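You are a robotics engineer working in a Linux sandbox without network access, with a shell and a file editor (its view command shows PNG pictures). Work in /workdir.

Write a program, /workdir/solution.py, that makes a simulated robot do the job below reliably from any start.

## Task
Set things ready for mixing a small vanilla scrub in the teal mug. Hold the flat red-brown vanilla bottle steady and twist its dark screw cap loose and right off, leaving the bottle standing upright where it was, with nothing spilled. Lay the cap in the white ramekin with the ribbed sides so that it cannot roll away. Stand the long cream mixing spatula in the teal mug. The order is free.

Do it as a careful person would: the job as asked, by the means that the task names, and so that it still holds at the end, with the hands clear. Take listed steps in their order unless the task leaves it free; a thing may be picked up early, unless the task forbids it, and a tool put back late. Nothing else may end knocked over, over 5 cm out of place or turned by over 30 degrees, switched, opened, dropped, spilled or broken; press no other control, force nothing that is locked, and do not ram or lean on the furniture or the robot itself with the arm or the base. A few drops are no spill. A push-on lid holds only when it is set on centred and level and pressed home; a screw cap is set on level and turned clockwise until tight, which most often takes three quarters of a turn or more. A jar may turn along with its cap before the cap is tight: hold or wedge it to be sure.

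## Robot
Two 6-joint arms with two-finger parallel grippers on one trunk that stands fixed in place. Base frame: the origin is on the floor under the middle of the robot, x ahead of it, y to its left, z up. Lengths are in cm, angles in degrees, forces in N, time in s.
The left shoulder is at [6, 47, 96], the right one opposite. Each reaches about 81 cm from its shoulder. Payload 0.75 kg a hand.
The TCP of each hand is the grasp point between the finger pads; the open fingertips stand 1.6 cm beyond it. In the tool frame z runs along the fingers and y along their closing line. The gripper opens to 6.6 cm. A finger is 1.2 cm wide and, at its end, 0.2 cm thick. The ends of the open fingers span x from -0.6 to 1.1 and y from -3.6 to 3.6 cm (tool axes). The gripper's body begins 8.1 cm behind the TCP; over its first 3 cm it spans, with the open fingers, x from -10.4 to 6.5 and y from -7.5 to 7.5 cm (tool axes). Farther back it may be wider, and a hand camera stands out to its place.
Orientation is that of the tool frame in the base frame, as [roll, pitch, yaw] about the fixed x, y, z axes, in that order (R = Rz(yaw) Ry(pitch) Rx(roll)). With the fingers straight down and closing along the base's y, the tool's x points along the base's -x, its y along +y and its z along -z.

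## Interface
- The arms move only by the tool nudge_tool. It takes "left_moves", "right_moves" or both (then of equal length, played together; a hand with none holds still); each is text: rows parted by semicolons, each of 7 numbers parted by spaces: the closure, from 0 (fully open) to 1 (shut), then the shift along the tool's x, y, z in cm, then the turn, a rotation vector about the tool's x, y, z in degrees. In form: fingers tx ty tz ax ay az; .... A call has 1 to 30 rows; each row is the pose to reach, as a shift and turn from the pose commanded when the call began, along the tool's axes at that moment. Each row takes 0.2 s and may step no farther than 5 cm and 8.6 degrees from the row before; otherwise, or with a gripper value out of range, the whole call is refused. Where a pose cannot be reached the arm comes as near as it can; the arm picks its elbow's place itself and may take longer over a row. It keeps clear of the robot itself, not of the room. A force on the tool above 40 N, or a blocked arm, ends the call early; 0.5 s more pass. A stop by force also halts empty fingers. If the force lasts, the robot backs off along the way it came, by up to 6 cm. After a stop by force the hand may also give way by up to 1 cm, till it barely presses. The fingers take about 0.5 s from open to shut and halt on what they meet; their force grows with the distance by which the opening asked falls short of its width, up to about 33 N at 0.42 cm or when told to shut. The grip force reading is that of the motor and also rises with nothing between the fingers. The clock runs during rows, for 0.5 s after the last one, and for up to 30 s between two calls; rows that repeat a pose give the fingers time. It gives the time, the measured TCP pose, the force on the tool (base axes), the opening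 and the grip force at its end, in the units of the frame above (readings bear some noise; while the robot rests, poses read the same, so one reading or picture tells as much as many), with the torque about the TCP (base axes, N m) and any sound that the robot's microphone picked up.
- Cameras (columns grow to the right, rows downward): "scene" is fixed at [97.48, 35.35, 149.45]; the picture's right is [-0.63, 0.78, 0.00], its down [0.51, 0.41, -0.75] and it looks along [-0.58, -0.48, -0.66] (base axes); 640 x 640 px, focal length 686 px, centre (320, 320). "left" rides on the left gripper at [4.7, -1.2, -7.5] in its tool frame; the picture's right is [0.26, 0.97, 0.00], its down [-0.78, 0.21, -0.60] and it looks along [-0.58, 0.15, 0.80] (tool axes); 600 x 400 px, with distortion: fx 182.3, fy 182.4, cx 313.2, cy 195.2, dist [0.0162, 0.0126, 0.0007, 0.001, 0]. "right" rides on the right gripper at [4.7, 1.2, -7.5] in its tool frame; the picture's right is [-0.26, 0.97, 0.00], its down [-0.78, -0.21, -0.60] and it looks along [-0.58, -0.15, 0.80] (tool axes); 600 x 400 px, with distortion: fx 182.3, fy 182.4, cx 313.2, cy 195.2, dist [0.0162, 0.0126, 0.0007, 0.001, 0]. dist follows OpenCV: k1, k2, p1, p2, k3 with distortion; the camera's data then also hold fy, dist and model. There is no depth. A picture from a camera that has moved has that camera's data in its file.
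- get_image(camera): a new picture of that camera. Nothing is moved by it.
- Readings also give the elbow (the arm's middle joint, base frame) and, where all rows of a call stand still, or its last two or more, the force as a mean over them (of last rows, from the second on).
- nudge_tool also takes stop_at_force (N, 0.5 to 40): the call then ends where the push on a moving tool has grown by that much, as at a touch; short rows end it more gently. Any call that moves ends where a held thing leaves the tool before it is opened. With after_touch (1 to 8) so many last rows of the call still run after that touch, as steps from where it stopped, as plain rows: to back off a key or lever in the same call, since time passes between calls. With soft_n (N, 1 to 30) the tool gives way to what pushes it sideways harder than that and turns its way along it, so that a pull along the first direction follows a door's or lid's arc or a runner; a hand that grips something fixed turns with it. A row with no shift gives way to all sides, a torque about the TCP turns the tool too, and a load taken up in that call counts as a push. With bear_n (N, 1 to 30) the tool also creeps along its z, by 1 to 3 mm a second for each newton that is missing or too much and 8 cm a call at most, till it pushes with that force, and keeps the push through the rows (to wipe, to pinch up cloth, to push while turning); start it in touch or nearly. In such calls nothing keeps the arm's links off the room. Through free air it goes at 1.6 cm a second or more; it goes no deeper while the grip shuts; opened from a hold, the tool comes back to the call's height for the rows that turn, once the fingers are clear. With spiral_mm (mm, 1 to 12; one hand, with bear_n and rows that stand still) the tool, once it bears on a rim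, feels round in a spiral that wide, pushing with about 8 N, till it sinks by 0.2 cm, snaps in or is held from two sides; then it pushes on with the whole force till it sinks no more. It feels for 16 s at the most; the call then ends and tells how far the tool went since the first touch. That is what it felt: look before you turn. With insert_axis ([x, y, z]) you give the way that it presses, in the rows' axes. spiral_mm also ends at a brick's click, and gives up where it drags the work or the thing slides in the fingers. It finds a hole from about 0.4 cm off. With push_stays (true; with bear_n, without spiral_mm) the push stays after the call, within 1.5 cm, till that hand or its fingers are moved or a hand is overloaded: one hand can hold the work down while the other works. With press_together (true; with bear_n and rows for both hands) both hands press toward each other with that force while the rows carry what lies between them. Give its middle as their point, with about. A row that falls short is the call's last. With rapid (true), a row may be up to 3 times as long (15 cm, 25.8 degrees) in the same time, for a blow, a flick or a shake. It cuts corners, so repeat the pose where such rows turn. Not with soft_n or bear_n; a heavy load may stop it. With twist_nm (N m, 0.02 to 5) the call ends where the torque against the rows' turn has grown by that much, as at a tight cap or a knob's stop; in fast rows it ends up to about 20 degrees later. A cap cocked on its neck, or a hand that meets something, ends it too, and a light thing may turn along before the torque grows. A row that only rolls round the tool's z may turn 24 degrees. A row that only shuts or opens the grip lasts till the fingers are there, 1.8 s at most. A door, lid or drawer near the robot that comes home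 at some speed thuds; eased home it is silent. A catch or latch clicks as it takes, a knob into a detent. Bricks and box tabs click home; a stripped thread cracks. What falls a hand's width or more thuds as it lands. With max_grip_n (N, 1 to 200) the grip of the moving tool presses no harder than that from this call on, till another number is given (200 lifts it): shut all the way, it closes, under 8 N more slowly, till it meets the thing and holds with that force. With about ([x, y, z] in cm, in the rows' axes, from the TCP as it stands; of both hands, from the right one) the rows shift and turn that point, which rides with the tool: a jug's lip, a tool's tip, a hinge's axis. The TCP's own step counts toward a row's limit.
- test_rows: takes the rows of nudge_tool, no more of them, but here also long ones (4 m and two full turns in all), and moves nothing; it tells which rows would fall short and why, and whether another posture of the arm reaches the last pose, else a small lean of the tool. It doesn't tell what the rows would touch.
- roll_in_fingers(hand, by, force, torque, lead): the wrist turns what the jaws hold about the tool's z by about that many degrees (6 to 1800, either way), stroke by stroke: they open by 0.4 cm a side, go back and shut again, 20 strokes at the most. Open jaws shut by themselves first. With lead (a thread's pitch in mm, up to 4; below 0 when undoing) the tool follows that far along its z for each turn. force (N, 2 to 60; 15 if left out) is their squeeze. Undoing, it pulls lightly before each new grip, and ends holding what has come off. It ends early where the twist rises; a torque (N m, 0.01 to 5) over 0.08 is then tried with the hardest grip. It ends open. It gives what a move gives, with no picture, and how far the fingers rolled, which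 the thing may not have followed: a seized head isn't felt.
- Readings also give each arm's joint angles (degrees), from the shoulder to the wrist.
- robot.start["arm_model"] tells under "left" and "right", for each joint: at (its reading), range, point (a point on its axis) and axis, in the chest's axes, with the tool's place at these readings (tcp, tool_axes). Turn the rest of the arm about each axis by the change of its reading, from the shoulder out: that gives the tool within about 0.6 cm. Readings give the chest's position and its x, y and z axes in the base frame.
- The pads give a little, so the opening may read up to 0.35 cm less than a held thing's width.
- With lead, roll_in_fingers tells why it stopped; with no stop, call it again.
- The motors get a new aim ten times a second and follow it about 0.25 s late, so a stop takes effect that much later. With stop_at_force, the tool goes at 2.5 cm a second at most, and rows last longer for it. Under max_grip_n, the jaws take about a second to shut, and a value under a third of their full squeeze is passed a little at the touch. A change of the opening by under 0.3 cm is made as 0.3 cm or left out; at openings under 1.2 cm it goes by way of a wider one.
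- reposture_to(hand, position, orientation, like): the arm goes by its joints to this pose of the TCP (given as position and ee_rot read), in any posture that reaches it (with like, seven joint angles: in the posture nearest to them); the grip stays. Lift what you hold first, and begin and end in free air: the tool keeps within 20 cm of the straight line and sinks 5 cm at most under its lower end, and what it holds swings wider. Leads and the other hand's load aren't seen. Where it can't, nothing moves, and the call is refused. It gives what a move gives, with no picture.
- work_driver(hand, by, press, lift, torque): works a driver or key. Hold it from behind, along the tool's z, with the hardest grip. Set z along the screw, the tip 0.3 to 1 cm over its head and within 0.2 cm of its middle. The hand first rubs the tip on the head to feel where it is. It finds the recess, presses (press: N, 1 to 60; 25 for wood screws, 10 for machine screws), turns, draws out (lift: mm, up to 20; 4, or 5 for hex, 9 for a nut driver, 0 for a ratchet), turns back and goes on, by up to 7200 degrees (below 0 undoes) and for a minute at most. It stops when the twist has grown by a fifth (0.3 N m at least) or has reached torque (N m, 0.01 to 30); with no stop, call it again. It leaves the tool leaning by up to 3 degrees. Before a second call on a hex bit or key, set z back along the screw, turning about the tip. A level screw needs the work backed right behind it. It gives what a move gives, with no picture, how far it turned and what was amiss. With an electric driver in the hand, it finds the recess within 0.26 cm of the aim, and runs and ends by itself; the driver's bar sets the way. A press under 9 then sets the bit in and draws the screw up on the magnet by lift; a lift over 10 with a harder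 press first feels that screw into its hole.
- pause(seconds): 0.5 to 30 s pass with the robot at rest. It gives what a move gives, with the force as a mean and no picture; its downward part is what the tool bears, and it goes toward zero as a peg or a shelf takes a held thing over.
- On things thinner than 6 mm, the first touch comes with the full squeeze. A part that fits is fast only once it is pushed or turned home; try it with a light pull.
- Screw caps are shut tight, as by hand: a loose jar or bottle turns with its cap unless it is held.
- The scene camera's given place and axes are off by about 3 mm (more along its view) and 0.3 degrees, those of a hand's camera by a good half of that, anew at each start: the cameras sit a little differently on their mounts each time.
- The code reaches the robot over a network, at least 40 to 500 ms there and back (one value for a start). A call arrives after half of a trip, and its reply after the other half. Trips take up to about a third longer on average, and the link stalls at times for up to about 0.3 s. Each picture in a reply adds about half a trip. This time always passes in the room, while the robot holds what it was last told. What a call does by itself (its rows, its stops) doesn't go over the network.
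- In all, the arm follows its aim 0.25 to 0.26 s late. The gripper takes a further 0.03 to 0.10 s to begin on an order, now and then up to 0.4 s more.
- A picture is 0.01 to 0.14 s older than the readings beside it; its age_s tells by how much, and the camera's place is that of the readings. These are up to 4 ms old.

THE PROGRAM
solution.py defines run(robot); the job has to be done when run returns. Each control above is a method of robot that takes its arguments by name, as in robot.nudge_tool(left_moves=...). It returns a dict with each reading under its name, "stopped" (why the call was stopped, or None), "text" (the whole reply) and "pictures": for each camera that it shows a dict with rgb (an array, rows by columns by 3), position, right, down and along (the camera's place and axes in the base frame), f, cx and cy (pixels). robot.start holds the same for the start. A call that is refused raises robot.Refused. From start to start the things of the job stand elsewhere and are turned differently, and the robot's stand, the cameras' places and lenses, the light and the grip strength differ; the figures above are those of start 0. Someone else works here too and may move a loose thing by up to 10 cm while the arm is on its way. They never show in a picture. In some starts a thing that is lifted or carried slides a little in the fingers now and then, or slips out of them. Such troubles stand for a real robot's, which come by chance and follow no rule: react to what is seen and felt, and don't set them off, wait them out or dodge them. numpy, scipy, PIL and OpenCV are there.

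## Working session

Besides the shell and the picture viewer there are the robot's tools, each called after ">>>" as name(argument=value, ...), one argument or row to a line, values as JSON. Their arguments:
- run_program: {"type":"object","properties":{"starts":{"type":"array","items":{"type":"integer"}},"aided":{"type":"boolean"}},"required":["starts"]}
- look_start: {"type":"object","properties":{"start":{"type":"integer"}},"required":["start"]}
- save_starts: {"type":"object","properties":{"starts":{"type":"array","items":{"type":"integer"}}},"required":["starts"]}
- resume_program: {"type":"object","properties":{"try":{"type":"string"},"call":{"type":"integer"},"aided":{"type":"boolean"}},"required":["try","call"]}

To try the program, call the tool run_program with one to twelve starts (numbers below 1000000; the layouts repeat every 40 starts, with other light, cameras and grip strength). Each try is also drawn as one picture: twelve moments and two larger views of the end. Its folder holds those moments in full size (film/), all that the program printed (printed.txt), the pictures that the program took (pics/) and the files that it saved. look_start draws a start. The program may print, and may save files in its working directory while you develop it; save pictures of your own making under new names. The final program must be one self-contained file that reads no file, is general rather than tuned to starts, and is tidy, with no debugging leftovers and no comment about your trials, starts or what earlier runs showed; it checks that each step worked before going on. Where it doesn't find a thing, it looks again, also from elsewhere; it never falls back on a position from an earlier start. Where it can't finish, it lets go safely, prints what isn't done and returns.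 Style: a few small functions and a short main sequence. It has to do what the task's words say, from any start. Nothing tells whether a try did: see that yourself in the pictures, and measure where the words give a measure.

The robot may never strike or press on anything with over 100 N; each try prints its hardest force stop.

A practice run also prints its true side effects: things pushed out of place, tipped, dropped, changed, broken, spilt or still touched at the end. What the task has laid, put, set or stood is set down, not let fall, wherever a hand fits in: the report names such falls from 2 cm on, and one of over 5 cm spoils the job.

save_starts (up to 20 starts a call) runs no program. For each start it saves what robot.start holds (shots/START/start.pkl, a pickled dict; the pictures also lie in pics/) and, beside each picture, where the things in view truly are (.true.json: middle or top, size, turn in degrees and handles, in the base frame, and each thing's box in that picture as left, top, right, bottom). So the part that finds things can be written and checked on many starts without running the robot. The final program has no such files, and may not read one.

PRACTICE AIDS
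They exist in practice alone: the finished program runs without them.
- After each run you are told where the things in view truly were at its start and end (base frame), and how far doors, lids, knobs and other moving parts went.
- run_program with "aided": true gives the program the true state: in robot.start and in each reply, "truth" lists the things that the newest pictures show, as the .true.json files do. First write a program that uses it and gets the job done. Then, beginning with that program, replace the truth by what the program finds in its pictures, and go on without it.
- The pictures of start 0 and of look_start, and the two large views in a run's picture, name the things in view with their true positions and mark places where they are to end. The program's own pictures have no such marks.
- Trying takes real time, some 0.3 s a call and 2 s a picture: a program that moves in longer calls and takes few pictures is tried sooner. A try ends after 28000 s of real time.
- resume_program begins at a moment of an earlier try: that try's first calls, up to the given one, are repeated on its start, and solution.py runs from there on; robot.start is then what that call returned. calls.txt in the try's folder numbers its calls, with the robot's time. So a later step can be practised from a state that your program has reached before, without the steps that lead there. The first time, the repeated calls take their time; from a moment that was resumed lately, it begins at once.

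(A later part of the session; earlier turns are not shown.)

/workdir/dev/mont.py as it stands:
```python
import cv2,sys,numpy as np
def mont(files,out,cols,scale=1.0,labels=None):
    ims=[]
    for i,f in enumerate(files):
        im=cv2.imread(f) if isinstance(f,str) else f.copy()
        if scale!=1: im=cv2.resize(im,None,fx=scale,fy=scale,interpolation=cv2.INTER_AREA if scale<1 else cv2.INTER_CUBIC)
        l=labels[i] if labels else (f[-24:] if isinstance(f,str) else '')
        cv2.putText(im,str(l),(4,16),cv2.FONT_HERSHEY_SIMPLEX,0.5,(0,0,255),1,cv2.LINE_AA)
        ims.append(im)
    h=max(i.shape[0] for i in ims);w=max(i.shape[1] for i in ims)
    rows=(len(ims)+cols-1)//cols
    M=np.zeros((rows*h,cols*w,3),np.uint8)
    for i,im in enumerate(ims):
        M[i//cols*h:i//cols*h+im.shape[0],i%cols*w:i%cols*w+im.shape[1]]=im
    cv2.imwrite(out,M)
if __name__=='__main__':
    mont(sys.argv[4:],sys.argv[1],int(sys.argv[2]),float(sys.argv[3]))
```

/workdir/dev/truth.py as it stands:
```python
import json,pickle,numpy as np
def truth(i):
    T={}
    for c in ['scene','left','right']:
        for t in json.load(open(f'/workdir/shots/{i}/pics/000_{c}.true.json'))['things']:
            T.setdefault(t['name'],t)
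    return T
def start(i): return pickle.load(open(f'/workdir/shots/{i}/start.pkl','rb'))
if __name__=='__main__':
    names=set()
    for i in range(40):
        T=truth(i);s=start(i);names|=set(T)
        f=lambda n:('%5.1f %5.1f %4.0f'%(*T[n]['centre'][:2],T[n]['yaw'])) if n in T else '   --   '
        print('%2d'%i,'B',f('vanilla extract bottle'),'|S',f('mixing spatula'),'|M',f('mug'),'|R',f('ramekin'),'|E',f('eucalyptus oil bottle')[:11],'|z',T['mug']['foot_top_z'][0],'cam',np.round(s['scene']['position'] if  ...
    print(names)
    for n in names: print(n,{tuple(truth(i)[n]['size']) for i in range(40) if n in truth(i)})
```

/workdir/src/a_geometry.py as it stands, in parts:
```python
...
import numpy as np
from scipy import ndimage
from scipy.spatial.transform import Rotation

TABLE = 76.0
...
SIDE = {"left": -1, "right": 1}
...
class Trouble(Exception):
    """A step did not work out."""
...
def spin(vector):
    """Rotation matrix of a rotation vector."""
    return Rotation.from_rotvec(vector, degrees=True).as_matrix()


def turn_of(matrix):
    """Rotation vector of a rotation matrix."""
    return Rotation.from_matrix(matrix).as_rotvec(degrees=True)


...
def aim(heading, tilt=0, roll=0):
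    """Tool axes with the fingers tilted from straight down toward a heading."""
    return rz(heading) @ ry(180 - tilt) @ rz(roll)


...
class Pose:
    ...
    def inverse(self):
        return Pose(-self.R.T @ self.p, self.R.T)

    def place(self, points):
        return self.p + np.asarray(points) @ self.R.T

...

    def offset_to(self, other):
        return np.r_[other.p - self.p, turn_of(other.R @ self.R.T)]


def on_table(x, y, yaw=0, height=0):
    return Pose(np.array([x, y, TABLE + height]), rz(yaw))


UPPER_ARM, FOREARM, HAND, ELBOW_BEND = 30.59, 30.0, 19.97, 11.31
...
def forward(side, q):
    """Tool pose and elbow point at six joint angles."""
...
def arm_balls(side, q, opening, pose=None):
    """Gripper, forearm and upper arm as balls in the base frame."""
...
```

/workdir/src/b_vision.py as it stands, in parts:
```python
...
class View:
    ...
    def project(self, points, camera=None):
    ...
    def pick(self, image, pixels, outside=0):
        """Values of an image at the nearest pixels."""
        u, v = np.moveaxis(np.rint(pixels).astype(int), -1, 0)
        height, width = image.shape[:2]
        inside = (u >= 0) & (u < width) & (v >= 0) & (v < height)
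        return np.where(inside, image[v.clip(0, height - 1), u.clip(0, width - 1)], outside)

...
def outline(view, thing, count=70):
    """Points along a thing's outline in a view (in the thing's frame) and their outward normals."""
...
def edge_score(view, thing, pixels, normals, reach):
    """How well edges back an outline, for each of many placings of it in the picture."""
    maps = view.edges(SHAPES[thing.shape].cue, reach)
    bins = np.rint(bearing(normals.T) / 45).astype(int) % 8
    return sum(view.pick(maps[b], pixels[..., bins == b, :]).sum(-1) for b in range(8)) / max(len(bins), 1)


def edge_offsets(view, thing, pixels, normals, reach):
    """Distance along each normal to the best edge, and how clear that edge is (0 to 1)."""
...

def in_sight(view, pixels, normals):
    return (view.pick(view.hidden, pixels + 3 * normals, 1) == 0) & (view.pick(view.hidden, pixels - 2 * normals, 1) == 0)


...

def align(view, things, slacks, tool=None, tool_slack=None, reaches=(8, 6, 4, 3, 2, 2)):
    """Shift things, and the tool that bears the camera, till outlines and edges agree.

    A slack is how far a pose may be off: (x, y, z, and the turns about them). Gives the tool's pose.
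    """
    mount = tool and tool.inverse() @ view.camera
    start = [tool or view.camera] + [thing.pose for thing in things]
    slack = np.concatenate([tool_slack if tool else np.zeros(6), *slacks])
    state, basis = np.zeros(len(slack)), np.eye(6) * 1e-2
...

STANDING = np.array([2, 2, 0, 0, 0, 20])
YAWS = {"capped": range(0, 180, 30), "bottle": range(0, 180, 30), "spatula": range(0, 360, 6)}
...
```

View /workdir/dev/z.png

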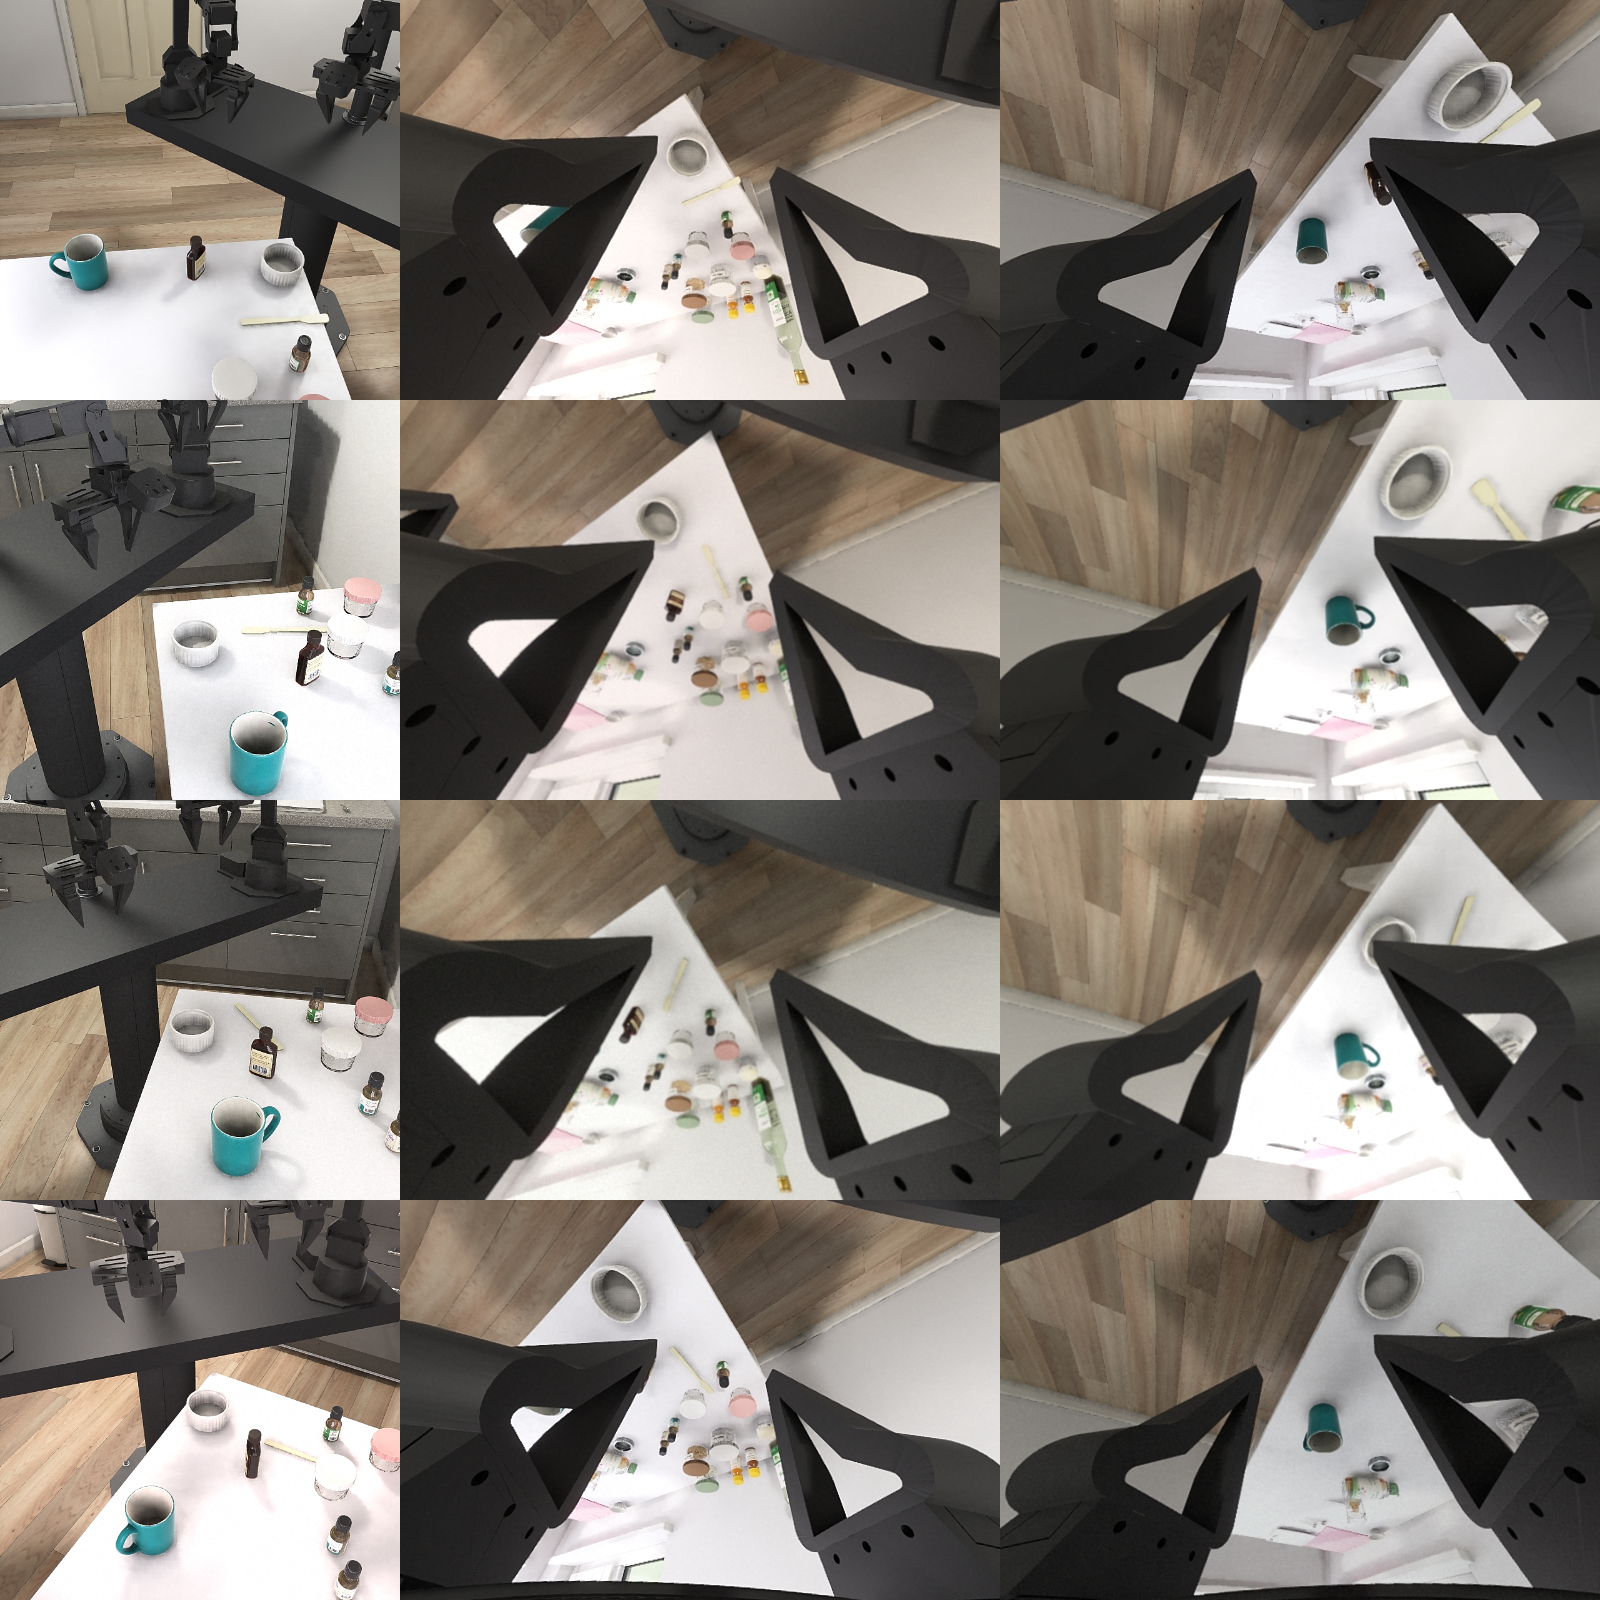

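```bash
cd /workdir; python - <<'E'
import re
s=open('src/b_vision.py').read()
a=s.index('def align(');b=s.index('STANDING =')
new='''def align(view, things, slacks, tool=None, sway=np.zeros((6, 0)), guess=(), reaches=(8, 6, 4, 3, 2, 2)):
    """Shift things, and the tool that bears the camera, till outlines and edges agree.

    A slack is how far a thing may be off (x, y, z, and the turns about them); the columns of sway
    are the ways in which the tool may be off. Gives how much of each way it is, and the doubt left.
    """
    start = [tool or view.camera] + [thing.pose for thing in things]
    mount, ways = start[0].inverse() @ view.camera, sway.shape[1]
    spread = block_diag(sway, *map(np.diag, slacks))
    state = np.r_[guess, np.zeros(spread.shape[1] - len(guess))]
    for reach in (*reaches, None):
        poses = [pose.moved(x[:3], x[3:]) for pose, x in zip(start, (spread @ state).reshape(-1, 6))]
        view.camera = poses[0] @ mount
        for thing, pose in zip(things, poses[1:]):
            thing.pose = pose
        if reach is None:
            return state[:ways], np.linalg.inv(firmness)[:ways, :ways]
        firmness, pull = np.eye(len(state)), -state
        for n, thing in enumerate(things, 1):
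            points, normals, pixels = outline_in_sight(view, thing)
            if not len(points):
                continue
            offset, clear = edge_offsets(view, thing, pixels, normals, reach)
            rates = np.zeros((len(points), len(spread)))
            for k, step in enumerate(np.eye(6) * .01):
                moved = view.project(thing.pose.moved(step[:3], step[3:]).place(points))
                rates[:, 6 * n + k] = ((moved - pixels) * normals).sum(1) * 100
                if ways:
                    moved = view.project(thing.pose.place(points), poses[0].moved(step[:3], step[3:]) @ mount)
                    rates[:, k] = ((moved - pixels) * normals).sum(1) * 100
            rates = rates @ spread
            weight = clear / (1 + (2.5 * offset / reach) ** 2) / 1.5 ** 2
            firmness += rates.T @ (weight[:, None] * rates)
            pull = pull + rates.T @ (weight * offset)
        state = state + np.linalg.solve(firmness, pull)


def register(view, things, tool, sway):
    """A first guess for align: of many ways in which the tool may be off, the one that edges back best."""
    guesses = np.random.default_rng(0).normal(size=(4000, sway.shape[1])) * np.linspace(0, 2, 4000)[:, None] ** .3
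    offsets = guesses @ sway.T
    turns, scores = spin(offsets[:, 3:]), -.012 * (guesses ** 2).sum(1)
    for thing in things:
        points, normals = outline(view, thing, 30)
        as_seen = (thing.pose.place(points) - tool.p - offsets[:, None, :3]) @ turns + tool.p
        scores += edge_score(view, thing, view.project(as_seen), normals, 5)
    return guesses[scores.argmax()]


'''
s=s[:a]+new+s[b:]
a=s.index('def in_sight(');b=s.index('def align(')
s=s[:a]+'''def outline_in_sight(view, thing):
    """The points, normals and pixels of the part of an outline that the robot does not hide."""
    points, normals = outline(view, thing)
    pixels = view.project(thing.pose.place(points))
    seen = (view.pick(view.hidden, pixels + 3 * normals, 1) + view.pick(view.hidden, pixels - 2 * normals, 1)) == 0
    return points[seen], normals[seen], pixels[seen]


def backing(view, thing):
    """The share of a thing's outline that is in sight, and the share of that which edges back."""
    points, normals, pixels = outline_in_sight(view, thing)
    if len(points) < 5:
        return 0.0, 0.0
    offset, clear = edge_offsets(view, thing, pixels, normals, 3)
    return len(points) / len(outline(view, thing)[0]), np.mean(clear * np.exp(-.5 * (offset / 1.3) ** 2))


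'''+s[b:]
open('src/b_vision.py','w').write(s)
s=open('src/a_geometry.py').read()
s=s.replace("from scipy import ndimage\n","from scipy import ndimage\nfrom scipy.linalg import block_diag\n")
s=s.replace('''    def offset_to(self, other):
        return np.r_[other.p - self.p, turn_of(other.R @ self.R.T)]
''','''    def offset_to(self, other):
        return np.r_[other.p - self.p, turn_of(other.R @ self.R.T)]

    def toward(self, other, shares):
        """Poses on the straight way to another one."""
        offset = self.offset_to(other)
        return [self.moved(share * offset[:3], share * offset[3:]) for share in shares]
''')
open('src/a_geometry.py','w').write(s)
E
cat > src/c_arm.py <<'E'
# ---------------------------------------------------------------- the arms

WIDEST = 6.6
LAG_RISING = np.array([-.1, .6, 0, -.1, -.15, -.2])
LAG_FALLING = np.array([.1, 2.1, .5, .1, .2, .2])
FIRST_DOUBT = np.array([1, 1, 1, 2.5, 2.5, 2.5, .5, .5, .3, .5, .5, .5])
FRESH_DOUBT = np.array([.03, .03, .03, .1, .1, .1, .12, .12, .12, .35, .35, .35])


class Arm:
    """One arm: its readings, its last command and how far it truly is from its readings.

    That error is six joint offsets and a shift and turn of the tool. Friction keeps each joint
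    behind its command by a lag that depends on the way it last moved.
    """

    def __init__(self, robot, side):
        self.robot, self.side = robot, side
        self.error, self.doubt = np.zeros(12), np.diag(FIRST_DOUBT ** 2)
        self.closure, self.load, self.grasp = 0.0, None, None
        self.read(robot.start, True)

    def read(self, reply, command_unknown=False):
        self.q = np.delete(reply[self.side + "_joint angles"], 2)
        self.opening = reply[self.side + "_grip_width"]
        if command_unknown:
            self.command = self.q - (LAG_RISING + LAG_FALLING) / 2
        if self.load:
            self.load.pose = self.tool() @ self.grasp.inverse()
        return reply

    def tool(self, q=None):
        """The tool's true pose, as far as it is known."""
        pose = forward(self.side, (self.q if q is None else q) + self.error[:6])[0]
        return pose.moved(self.error[6:9], self.error[9:])

    def balls(self, q=None, opening=None):
        q = self.q if q is None else q
        return arm_balls(self.side, q + self.error[:6], opening or self.opening, self.tool(q))

    def postures(self, pose, like=None):
        """Readings at which the tool is truly at a pose, the nearest first."""
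        found = [q - self.error[:6] for q in postures(self.side, pose.moved(-self.error[6:9], -self.error[9:]))]
        like = self.q if like is None else like
        return sorted(found, key=lambda q: abs(q - like).sum())

    def trace(self, poses, q):
        """Postures that pass smoothly through poses, starting next to q; None if there are none."""
        path = []
        for pose in poses:
            near = self.postures(pose, q)
            if not near or abs(near[0] - q).max() > 35:
                return None
            q = near[0]
            path.append(q)
        return path

    def calibrate(self, view, things, slacks):
        """Learn the arm's error from where its camera sees things."""
        tool = self.tool()
        rates = [tool.offset_to(self.tool(self.q + step)) * 100 for step in np.eye(6) * .01]
        root = np.linalg.cholesky(self.doubt + np.diag(FRESH_DOUBT ** 2))
        sway = np.c_[np.transpose(rates), np.eye(6)] @ root
        change, doubt = align(view, things, slacks, tool, sway, register(view, things, tool, sway))
        self.error, self.doubt = self.error + root @ change, root @ doubt @ root.T

    def send(self, poses, **options):
        origin = forward(self.side, self.command)[0].inverse()
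        rows = [(self.closure, *step.p, *turn_of(step.R)) for step in (origin @ pose for pose in poses)]
        text = ";".join(" ".join(f"{value:.3f}" for value in row) for row in rows)
        return self.robot.nudge_tool(**{self.side + "_moves": text}, **options)

    def follow(self, path):
        """Pass through postures, one a row, with commands that lead by the joints' lag."""
        for first in range(0, len(path), 29):
            lag, last, commands = self.q - self.command, self.q, []
            for q in path[first:first + 29]:
                lag = np.clip(lag - 8 * (q - last), np.minimum(lag, LAG_RISING), np.maximum(lag, LAG_FALLING))
                commands.append(q - lag)
                last = q
            reply = self.send([forward(self.side, q)[0] for q in commands + commands[-1:]])
            self.command = commands[-1]
            if self.read(reply, reply["stopped"])["stopped"]:
                raise Trouble(f"the {self.side} arm was stopped: {reply['stopped']}")

    def glide(self, goal, pace=1.5):
        """Move the tool along a straight line, by about pace cm a row."""
        offset = self.tool().offset_to(goal)
        count = int(max(np.linalg.norm(offset[:3]), np.linalg.norm(offset[3:]) / 2.5) / pace) + 1
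        path = self.trace(self.tool().toward(goal, np.arange(1, count + 1) / count), self.q)
        if path is None:
            raise Trouble(f"the {self.side} arm cannot reach where it should go")
        self.follow(path)

    def settle(self, goal, pace=1.5, within=.15):
        """Glide to a pose in free air and take up what the joints fall short."""
        for _ in range(4):
            offset = self.tool().offset_to(goal)
            if np.linalg.norm(offset[:3]) < within and np.linalg.norm(offset[3:]) < 6 * within:
                return
            self.glide(goal, pace)

    def swing(self, goal):
        """Go to a posture on a straight line of the joints."""
        start, count = self.q, int(abs(goal - self.q).max() / 60) + 1
        for share in np.arange(1, count + 1) / count:
            q = start + share * (goal - start)
            self.command = q - np.where(goal > start, LAG_RISING, LAG_FALLING)
            pose = forward(self.side, self.command)[0]
            reply = self.robot.reposture_to(
                hand=self.side, position=pose.p.tolist(), like=np.insert(self.command, 2, 0).tolist(),
                orientation=Rotation.from_matrix(pose.R).as_euler("xyz", degrees=True).tolist())
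            if self.read(reply, reply["stopped"])["stopped"]:
                raise Trouble(f"the {self.side} arm was stopped: {reply['stopped']}")

    def grip(self, opening, force=200):
        self.closure = float(np.clip(1 - opening / WIDEST, 0, 1))
        self.read(self.send([forward(self.side, self.command)[0]], max_grip_n=force))
E
cat > dev/wrap.py <<'E'


import pickle as _pickle, traceback as _tb, time as _time
_run = run
class _Proxy:
    def __init__(s, robot):
        s._r = robot; s.start = robot.start; s.Refused = robot.Refused; s.log = [('start', {}, robot.start)]
    def __getattr__(s, name):
        f = getattr(s._r, name)
        def g(**k):
            try: o = f(**k)
            except s.Refused as e:
                s.log.append((name, k, {'refused': str(e)})); note('REFUSED', name, e); raise
            s.log.append((name, k, o))
            if o.get('stopped'): note('STOPPED', name, o['stopped'])
            return o
        return g
_P = None
def note(*a):
    with open('notes.txt', 'a') as f: print('[%d]' % (len(_P.log) - 1), *a, file=f)
def run(robot):
    global _P
    np.set_printoptions(precision=2, suppress=True, linewidth=200)
    _P = _Proxy(robot); t = _time.process_time()
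    try: _run(_P)
    except Exception: print(_tb.format_exc()[-1500:])
    finally:
        note('cpu %.0f' % (_time.process_time() - t))
        _pickle.dump(_P.log, open('log.pkl', 'wb'))
E
cat > dev/mk.sh <<'E'
#!/bin/bash
# mk.sh [final | extra files...]
cd /workdir
python - "$@" <<'P'
import sys,glob
parts=[open(f).read().rstrip('\n') for f in sorted(glob.glob('src/[a-y]_*.py'))]
if sys.argv[1:]!=['final']: parts+=[open(f'dev/{n}.py').read().strip('\n') for n in sys.argv[1:]+['wrap']]
open('solution.py','w').write('\n\n\n'.join(parts)+'\n')
P
python -m py_compile solution.py && wc -l solution.py
E
cat > dev/e4.py <<'E'
def run(robot):
    arms={h:Arm(robot,h) for h in SIDE}
    for h,a in arms.items(): a.swing(a.postures(Pose(np.array([26,-27.*SIDE[h],110]),aim(45*SIDE[h],0)))[0])
    robot.get_image(camera='scene')
    for h,a in arms.items():
        s=SIDE[h];rest=a.q
        for x,y,z,hd,tl in[(36,-12,108,45,12),(40,-10,110,35,40),(50,-12,108,20,30)]:
            P=Pose(np.array([x,y*s,z*1.]),aim(hd*s,tl));a.swing(a.postures(P)[0]);e0=a.tool().offset_to(P)
            robot.get_image(camera=h)
            note(h,'swing err',e0)
        for d in [(0,0,-6),(0,0,6),(-5,0,0),(0,5,0),(0,0,-.5),(0,0,.5),(.5,0,0),(-.5,0,0)]:
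            P=P.moved(d);a.glide(P);e0=a.tool().offset_to(P);n=len(_P.log);a.settle(P);note(h,d,e0,len(_P.log)-n,a.tool().offset_to(P))
        for w in (4,2,0,6.6): a.grip(w);note('grip',w,a.opening)
        a.swing(rest)
E
bash dev/mk.sh e4
```

```text
578 solution.py
```

>>> run_program(
  starts=[0,4,12,34],
)

```text
start 0: the program ran to its end; ended at 92 s after 68 calls; force stops 0; side effects: none; picture: runs/006_start0/film.png
truly, at the start (base frame, cm): vanilla extract bottle middle [51.0, -3.7, 81.1], turned 7.0 degrees; vanilla cap middle [51.0, -3.7, 85.8], turned 7.0 degrees; table ramekin top [39.0, 10.3, 76.8], turned 83.0 degrees; mixing spatula middle [49.3, 17.5, 76.2], turned 132.0 degrees; mug middle [67.6, -21.6, 80.7], turned -40.0 degrees; ramekin middle [39.0, 10.3, 78.3], turned 83.0 degrees; lid middle [55.9, 24.0, 83.4], turned -25.0 degrees; eucalyptus oil bottle middle [55.9, 24.0, 80.0], turned -25.0 degrees
truly, at the end (base frame, cm): vanilla extract bottle middle [51.0, -3.7, 81.1], turned 7.0 degrees; vanilla cap middle [51.0, -3.7, 85.8], turned 7.0 degrees; table ramekin top [39.0, 10.3, 76.8], turned 83.0 degrees; mixing spatula middle [49.3, 17.5, 76.2], turned 132.0 degrees; mug middle [67.6, -21.6, 80.7], turned -40.0 degrees; ramekin middle [39.0, 10.3, 78.3], turned 83.0 degrees; lid middle [55.9, 24.0, 83.4], turned -25.0 degrees; eucalyptus oil bottle middle [55.9, 24.0, 80.0], turned -25.0 degrees

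start 4: the program ran to its end; ended at 75 s after 68 calls; force stops 0; side effects: none; picture: runs/006_start4/film.png
truly, at the start (base frame, cm): vanilla extract bottle middle [58.7, 13.9, 81.1], turned -105.0 degrees; vanilla cap middle [58.7, 13.9, 85.8], turned -105.0 degrees; table ramekin top [38.3, 7.4, 76.8], turned -160.0 degrees; mixing spatula middle [48.8, 23.2, 76.2], turned -143.0 degrees; mug middle [61.9, -7.0, 80.7], turned 88.0 degrees; ramekin middle [38.3, 7.4, 78.3], turned -160.0 degrees; lid middle [48.8, 31.1, 83.4], turned -25.0 degrees; eucalyptus oil bottle middle [48.8, 31.1, 80.0], turned -25.0 degrees; gift jar lid middle [60.5, 25.1, 81.1], turned -45.0 degrees
truly, at the end (base frame, cm): vanilla extract bottle middle [58.7, 13.9, 81.1], turned -105.0 degrees; vanilla cap middle [58.7, 13.9, 85.8], turned -105.0 degrees; mixing spatula middle [48.8, 23.2, 76.2], turned -143.0 degrees; mug middle [61.9, -7.0, 80.7], turned 88.0 degrees; lid middle [48.8, 31.1, 83.4], turned -25.0 degrees; eucalyptus oil bottle middle [48.8, 31.1, 80.0], turned -25.0 degrees; ramekin middle [38.3, 7.4, 78.3], turned -160.0 degrees

start 12: the program ran to its end; ended at 77 s after 74 calls; force stops 0; side effects: none; picture: runs/006_start12/film.png
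truly, at the start (base frame, cm): vanilla extract bottle middle [61.3, -2.9, 81.1], turned -153.0 degrees; vanilla cap middle [61.3, -2.9, 85.8], turned -153.0 degrees; mixing spatula middle [50.2, 5.7, 76.2], turned -9.0 degrees; mug middle [73.1, -16.9, 80.7], turned 80.0 degrees; ramekin middle [45.5, -8.1, 78.3], turned -66.0 degrees; lid middle [55.9, 17.0, 83.4], turned -25.0 degrees; eucalyptus oil bottle middle [55.9, 17.0, 80.0], turned -25.0 degrees
truly, at the end (base frame, cm): vanilla extract bottle middle [61.3, -2.9, 81.1], turned -153.0 degrees; vanilla cap middle [61.3, -2.9, 85.8], turned -153.0 degrees; table ramekin top [45.5, -8.1, 76.8], turned -66.0 degrees; mixing spatula middle [50.2, 5.7, 76.2], turned -9.0 degrees; mug middle [73.1, -16.9, 80.7], turned 80.0 degrees; lid middle [55.9, 17.0, 83.4], turned -25.0 degrees; ramekin middle [45.5, -8.1, 78.3], turned -66.0 degrees
truly, parts that move: dial turns from 0 (shut) to 355 (open) degrees: 0 at the start, 0 to 0 on the way, 0 at the end

start 34: the program ran to its end; ended at 63 s after 61 calls; force stops 0; side effects: none; picture: runs/006_start34/film.png
truly, at the start (base frame, cm): vanilla extract bottle middle [51.8, 5.3, 81.1], turned -19.0 degrees; vanilla cap middle [51.8, 5.3, 85.8], turned -19.0 degrees; table ramekin top [35.9, 1.3, 76.8], turned -96.0 degrees; mixing spatula middle [52.1, 16.8, 76.2], turned 45.0 degrees; mug middle [61.7, -17.8, 80.7], turned -58.0 degrees; ramekin middle [35.9, 1.3, 78.3], turned -96.0 degrees; lid middle [48.8, 24.0, 83.4], turned -25.0 degrees; eucalyptus oil bottle middle [48.8, 24.0, 80.0], turned -25.0 degrees; gift jar lid middle [60.5, 18.0, 81.1], turned -45.0 degrees; gift jar lid middle [57.6, 31.5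, 81.1], turned -5.0 degrees; small gift jar middle [60.5, 18.0, 78.8], turned -45.0 degrees; small gift jar middle [57.6, 31.5, 78.8], turned -5.0 degrees
truly, at the end (base frame, cm): vanilla extract bottle middle [51.8, 5.3, 81.1], turned -19.0 degrees; vanilla cap middle [51.8, 5.3, 85.8], turned -19.0 degrees; table ramekin top [35.9, 1.3, 76.8], turned -96.0 degrees; mixing spatula middle [52.1, 16.8, 76.2], turned 45.0 degrees; mug middle [61.7, -17.8, 80.7], turned -58.0 degrees; lid middle [48.8, 24.0, 83.4], turned -25.0 degrees; eucalyptus oil bottle middle [48.8, 24.0, 80.0], turned -25.0 degrees; ramekin middle [35.9, 1.3, 78.3], turned -96.0 degrees; gift jar lid middle [57.6, 31.5, 81.1], turned -5.0 degrees
```

```bash
cd /workdir/dev; cat ../runs/006_start0/notes.txt ../runs/006_start12/notes.txt; head -30 ../runs/006_start0/calls.txt | cut -c1-150; python - <<'E'
from lib import *
ims=[]
for i in (0,4,34):
    L=pickle.load(open(f'/workdir/runs/006_start{i}/log.pkl','rb'))
    ims+=[list(o['pictures'].values())[0]['rgb'][...,::-1] for n,k,o in L if n=='get_image' and k['camera']!='scene']
mont(ims,'z.png',3,.8)
E
```

```text
[5] left swing err [ 0.12 -0.29 -0.16 -0.29 -0.05 -0.24]
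[7] left swing err [-0.04  0.01  0.14 -0.24 -0.65 -0.26]
[9] left swing err [ 0.19 -0.01 -0.11  0.1   0.06  0.07]
[14] left (0, 0, -6) [ 0.01 -0.07  0.2  -0.02 -0.27 -0.19] 4 [ 0.03  0.01 -0.03 -0.1  -0.    0.15]
[17] left (0, 0, 6) [ 0.09 -0.13  0.11 -0.01 -0.14 -0.01] 2 [ 0.03  0.01  0.12 -0.2   0.09 -0.06]
[19] left (-5, 0, 0) [-0.08 -0.    0.4  -0.34 -0.46  0.08] 1 [ 0.06  0.08 -0.11  0.19  0.29  0.02]
[20] left (0, 5, 0) [ 0.05 -0.02  0.06  0.   -0.09  0.06] 0 [ 0.05 -0.02  0.06  0.   -0.09  0.06]
[21] left (0, 0, -0.5) [ 0.02 -0.03 -0.08  0.06  0.14  0.1 ] 0 [ 0.02 -0.03 -0.08  0.06  0.14  0.1 ]
[22] left (0, 0, 0.5) [ 0.09 -0.05  0.09  0.09 -0.12 -0.09] 0 [ 0.09 -0.05  0.09  0.09 -0.12 -0.09]
[24] left (0.5, 0, 0) [ 0.09  0.01 -0.27  0.33  0.09  0.22] 1 [-0.07 -0.09 -0.03 -0.09  0.07  0.12]
[25] left (-0.5, 0, 0) [ 0.03  0.07  0.05 -0.14 -0.09  0.12] 0 [ 0.03  0.07  0.05 -0.14 -0.09  0.12]
[26] grip 4 3.99
[27] grip 2 1.99
[28] grip 0 0.0
[29] grip 6.6 6.61
[32] right swing err [ 0.21  0.17 -0.16 -0.02 -0.27  0.09]
[34] right swing err [ 0.03 -0.02  0.05  0.01 -0.29  0.12]
[36] right swing err [ 0.2   0.03 -0.1   0.12 -0.06 -0.18]
[38] right (0, 0, -6) [ 0.02  0.13  0.17  0.18 -0.36  0.34] 1 [-0.04  0.06  0.12  0.16 -0.08 -0.07]
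[41] right (0, 0, 6) [ 0.17 -0.1  -0.04 -0.3  -0.1  -0.01] 2 [-0.08  0.03 -0.12  0.03  0.11 -0.07]
[44] right (-5, 0, 0) [-0.06  0.01  0.43  0.06 -0.38  0.09] 2 [ 0.02  0.03 -0.14  0.15  0.14 -0.05]
[48] right (0, 5, 0) [ 0.21  0.01  0.01  0.24  0.23 -0.13] 3 [-0.05  0.02 -0.05 -0.07 -0.2   0.15]
[51] right (0, 0, -0.5) [-0.1   0.05  0.18  0.34  0.07  0.13] 2 [ 0.09 -0.09  0.05 -0.32 -0.1  -0.35]
[55] right (0, 0, 0.5) [ 0.16  0.04  0.   -0.14 -0.2  -0.18] 3 [ 0.06  0.06 -0.06  0.23 -0.22 -0.05]
[59] right (0.5, 0, 0) [ 0.19 -0.08 -0.1   0.09  0.    0.  ] 3 [ 0.07 -0.03  0.   -0.08 -0.17  0.23]
[63] right (-0.5, 0, 0) [-0.17 -0.02  0.49  0.33 -0.66  0.27] 3 [ 0.09  0.07 -0.09 -0.02 -0.05 -0.1 ]
[64] grip 4 3.99
[65] grip 2 1.99
[66] grip 0 0.0
[67] grip 6.6 6.61
[68] cpu 0
[6] left swing err [ 0.12 -0.3  -0.13 -0.1  -0.12 -0.21]
[8] left swing err [-0.03  0.06  0.11 -0.29 -0.44 -0.13]
[10] left swing err [ 0.18 -0.08 -0.03  0.08  0.02  0.2 ]
[12] left (0, 0, -6) [ 0.01  0.   -0.24 -0.   -0.03 -0.11] 1 [-0.01  0.01 -0.05  0.04  0.08 -0.08]
[14] left (0, 0, 6) [ 0.12 -0.13 -0.11 -0.05 -0.04 -0.19] 1 [-0.06  0.05 -0.08  0.11  0.29  0.06]
[16] left (-5, 0, 0) [-0.09 -0.05  0.25 -0.28 -0.33 -0.04] 1 [-0.    0.09  0.03  0.07 -0.04 -0.06]
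[19] left (0, 5, 0) [ 0.1  -0.03 -0.11  0.26 -0.02 -0.02] 2 [ 0.09 -0.06 -0.01  0.   -0.09  0.04]
[20] left (0, 0, -0.5) [ 0.02  0.   -0.1   0.12 -0.01 -0.03] 0 [ 0.02  0.   -0.1   0.12 -0.01 -0.03]
[22] left (0, 0, 0.5) [ 0.09 -0.09  0.39 -0.2  -0.37 -0.18] 1 [ 0.04  0.09 -0.1  -0.02  0.02  0.29]
[24] left (0.5, 0, 0) [ 0.1  -0.07 -0.15  0.01  0.09  0.3 ] 1 [-0.09  0.01  0.06 -0.04 -0.01 -0.13]
[25] left (-0.5, 0, 0) [-0.07  0.11  0.08 -0.12 -0.06 -0.06] 0 [-0.07  0.11  0.08 -0.12 -0.06 -0.06]
[26] grip 4 3.99
[27] grip 2 1.99
[28] grip 0 0.0
[29] grip 6.6 6.55
[32] right swing err [ 0.14  0.27 -0.1   0.13 -0.25  0.1 ]
[34] right swing err [ 0.01 -0.07  0.06  0.28 -0.26  0.09]
[36] right swing err [ 0.17  0.05 -0.04  0.08 -0.25 -0.18]
[41] right (0, 0, -6) [-0.08  0.03  0.25 -0.   -0.24  0.36] 4 [-0.03  0.1  -0.13 -0.06  0.17  0.07]
[46] right (0, 0, 6) [ 0.11  0.05 -0.18 -0.36  0.35 -0.07] 4 [-0.04 -0.07  0.27 -0.03 -0.33 -0.06]
[51] right (-5, 0, 0) [ 0.06  0.08 -0.36 -0.07  0.35 -0.08] 4 [ 0.08 -0.09  0.12 -0.16 -0.35  0.24]
[52] right (0, 5, 0) [ 0.12  0.03 -0.04 -0.21  0.17  0.04] 0 [ 0.12  0.03 -0.04 -0.21  0.17  0.04]
[57] right (0, 0, -0.5) [-0.08 -0.07  0.16  0.19 -0.15  0.06] 4 [ 0.07 -0.01  0.1  -0.02 -0.16 -0.16]
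[62] right (0, 0, 0.5) [ 0.06  0.19  0.11  0.26 -0.22 -0.09] 4 [ 0.04 -0.09  0.2   0.22 -0.17 -0.07]
[64] right (0.5, 0, 0) [ 0.01  0.21 -0.07  0.13 -0.34 -0.07] 1 [-0.04 -0.02 -0.14 -0.18  0.16 -0.09]
[69] right (-0.5, 0, 0) [-0.22 -0.15  0.34  0.39 -0.   -0.03] 4 [ 0.04 -0.21 -0.07 -0.73 -0.07 -0.11]
[70] grip 4 3.99
[71] grip 2 1.99
[72] grip 0 0.0
[73] grip 6.6 6.57
[74] cpu 0
1 1.8 s reposture_to
2 3.5 s reposture_to
3 3.8 s get_image
4 5.6 s reposture_to
5 6.0 s get_image
6 7.8 s reposture_to
7 8.3 s get_image
8 10.1 s reposture_to
9 10.4 s get_image
10 12.7 s nudge_tool
11 14.0 s nudge_tool
12 15.2 s nudge_tool
13 16.5 s nudge_tool
14 17.8 s nudge_tool
15 19.6 s nudge_tool
16 20.9 s nudge_tool
17 22.1 s nudge_tool
18 24.0 s nudge_tool
19 25.2 s nudge_tool
20 27.2 s nudge_tool
21 28.4 s nudge_tool
22 29.8 s nudge_tool
23 31.0 s nudge_tool
24 32.3 s nudge_tool
25 33.5 s nudge_tool
26 34.8 s nudge_tool
27 36.1 s nudge_tool
28 37.3 s nudge_tool
29 38.8 s nudge_tool
30 40.6 s reposture_to
```

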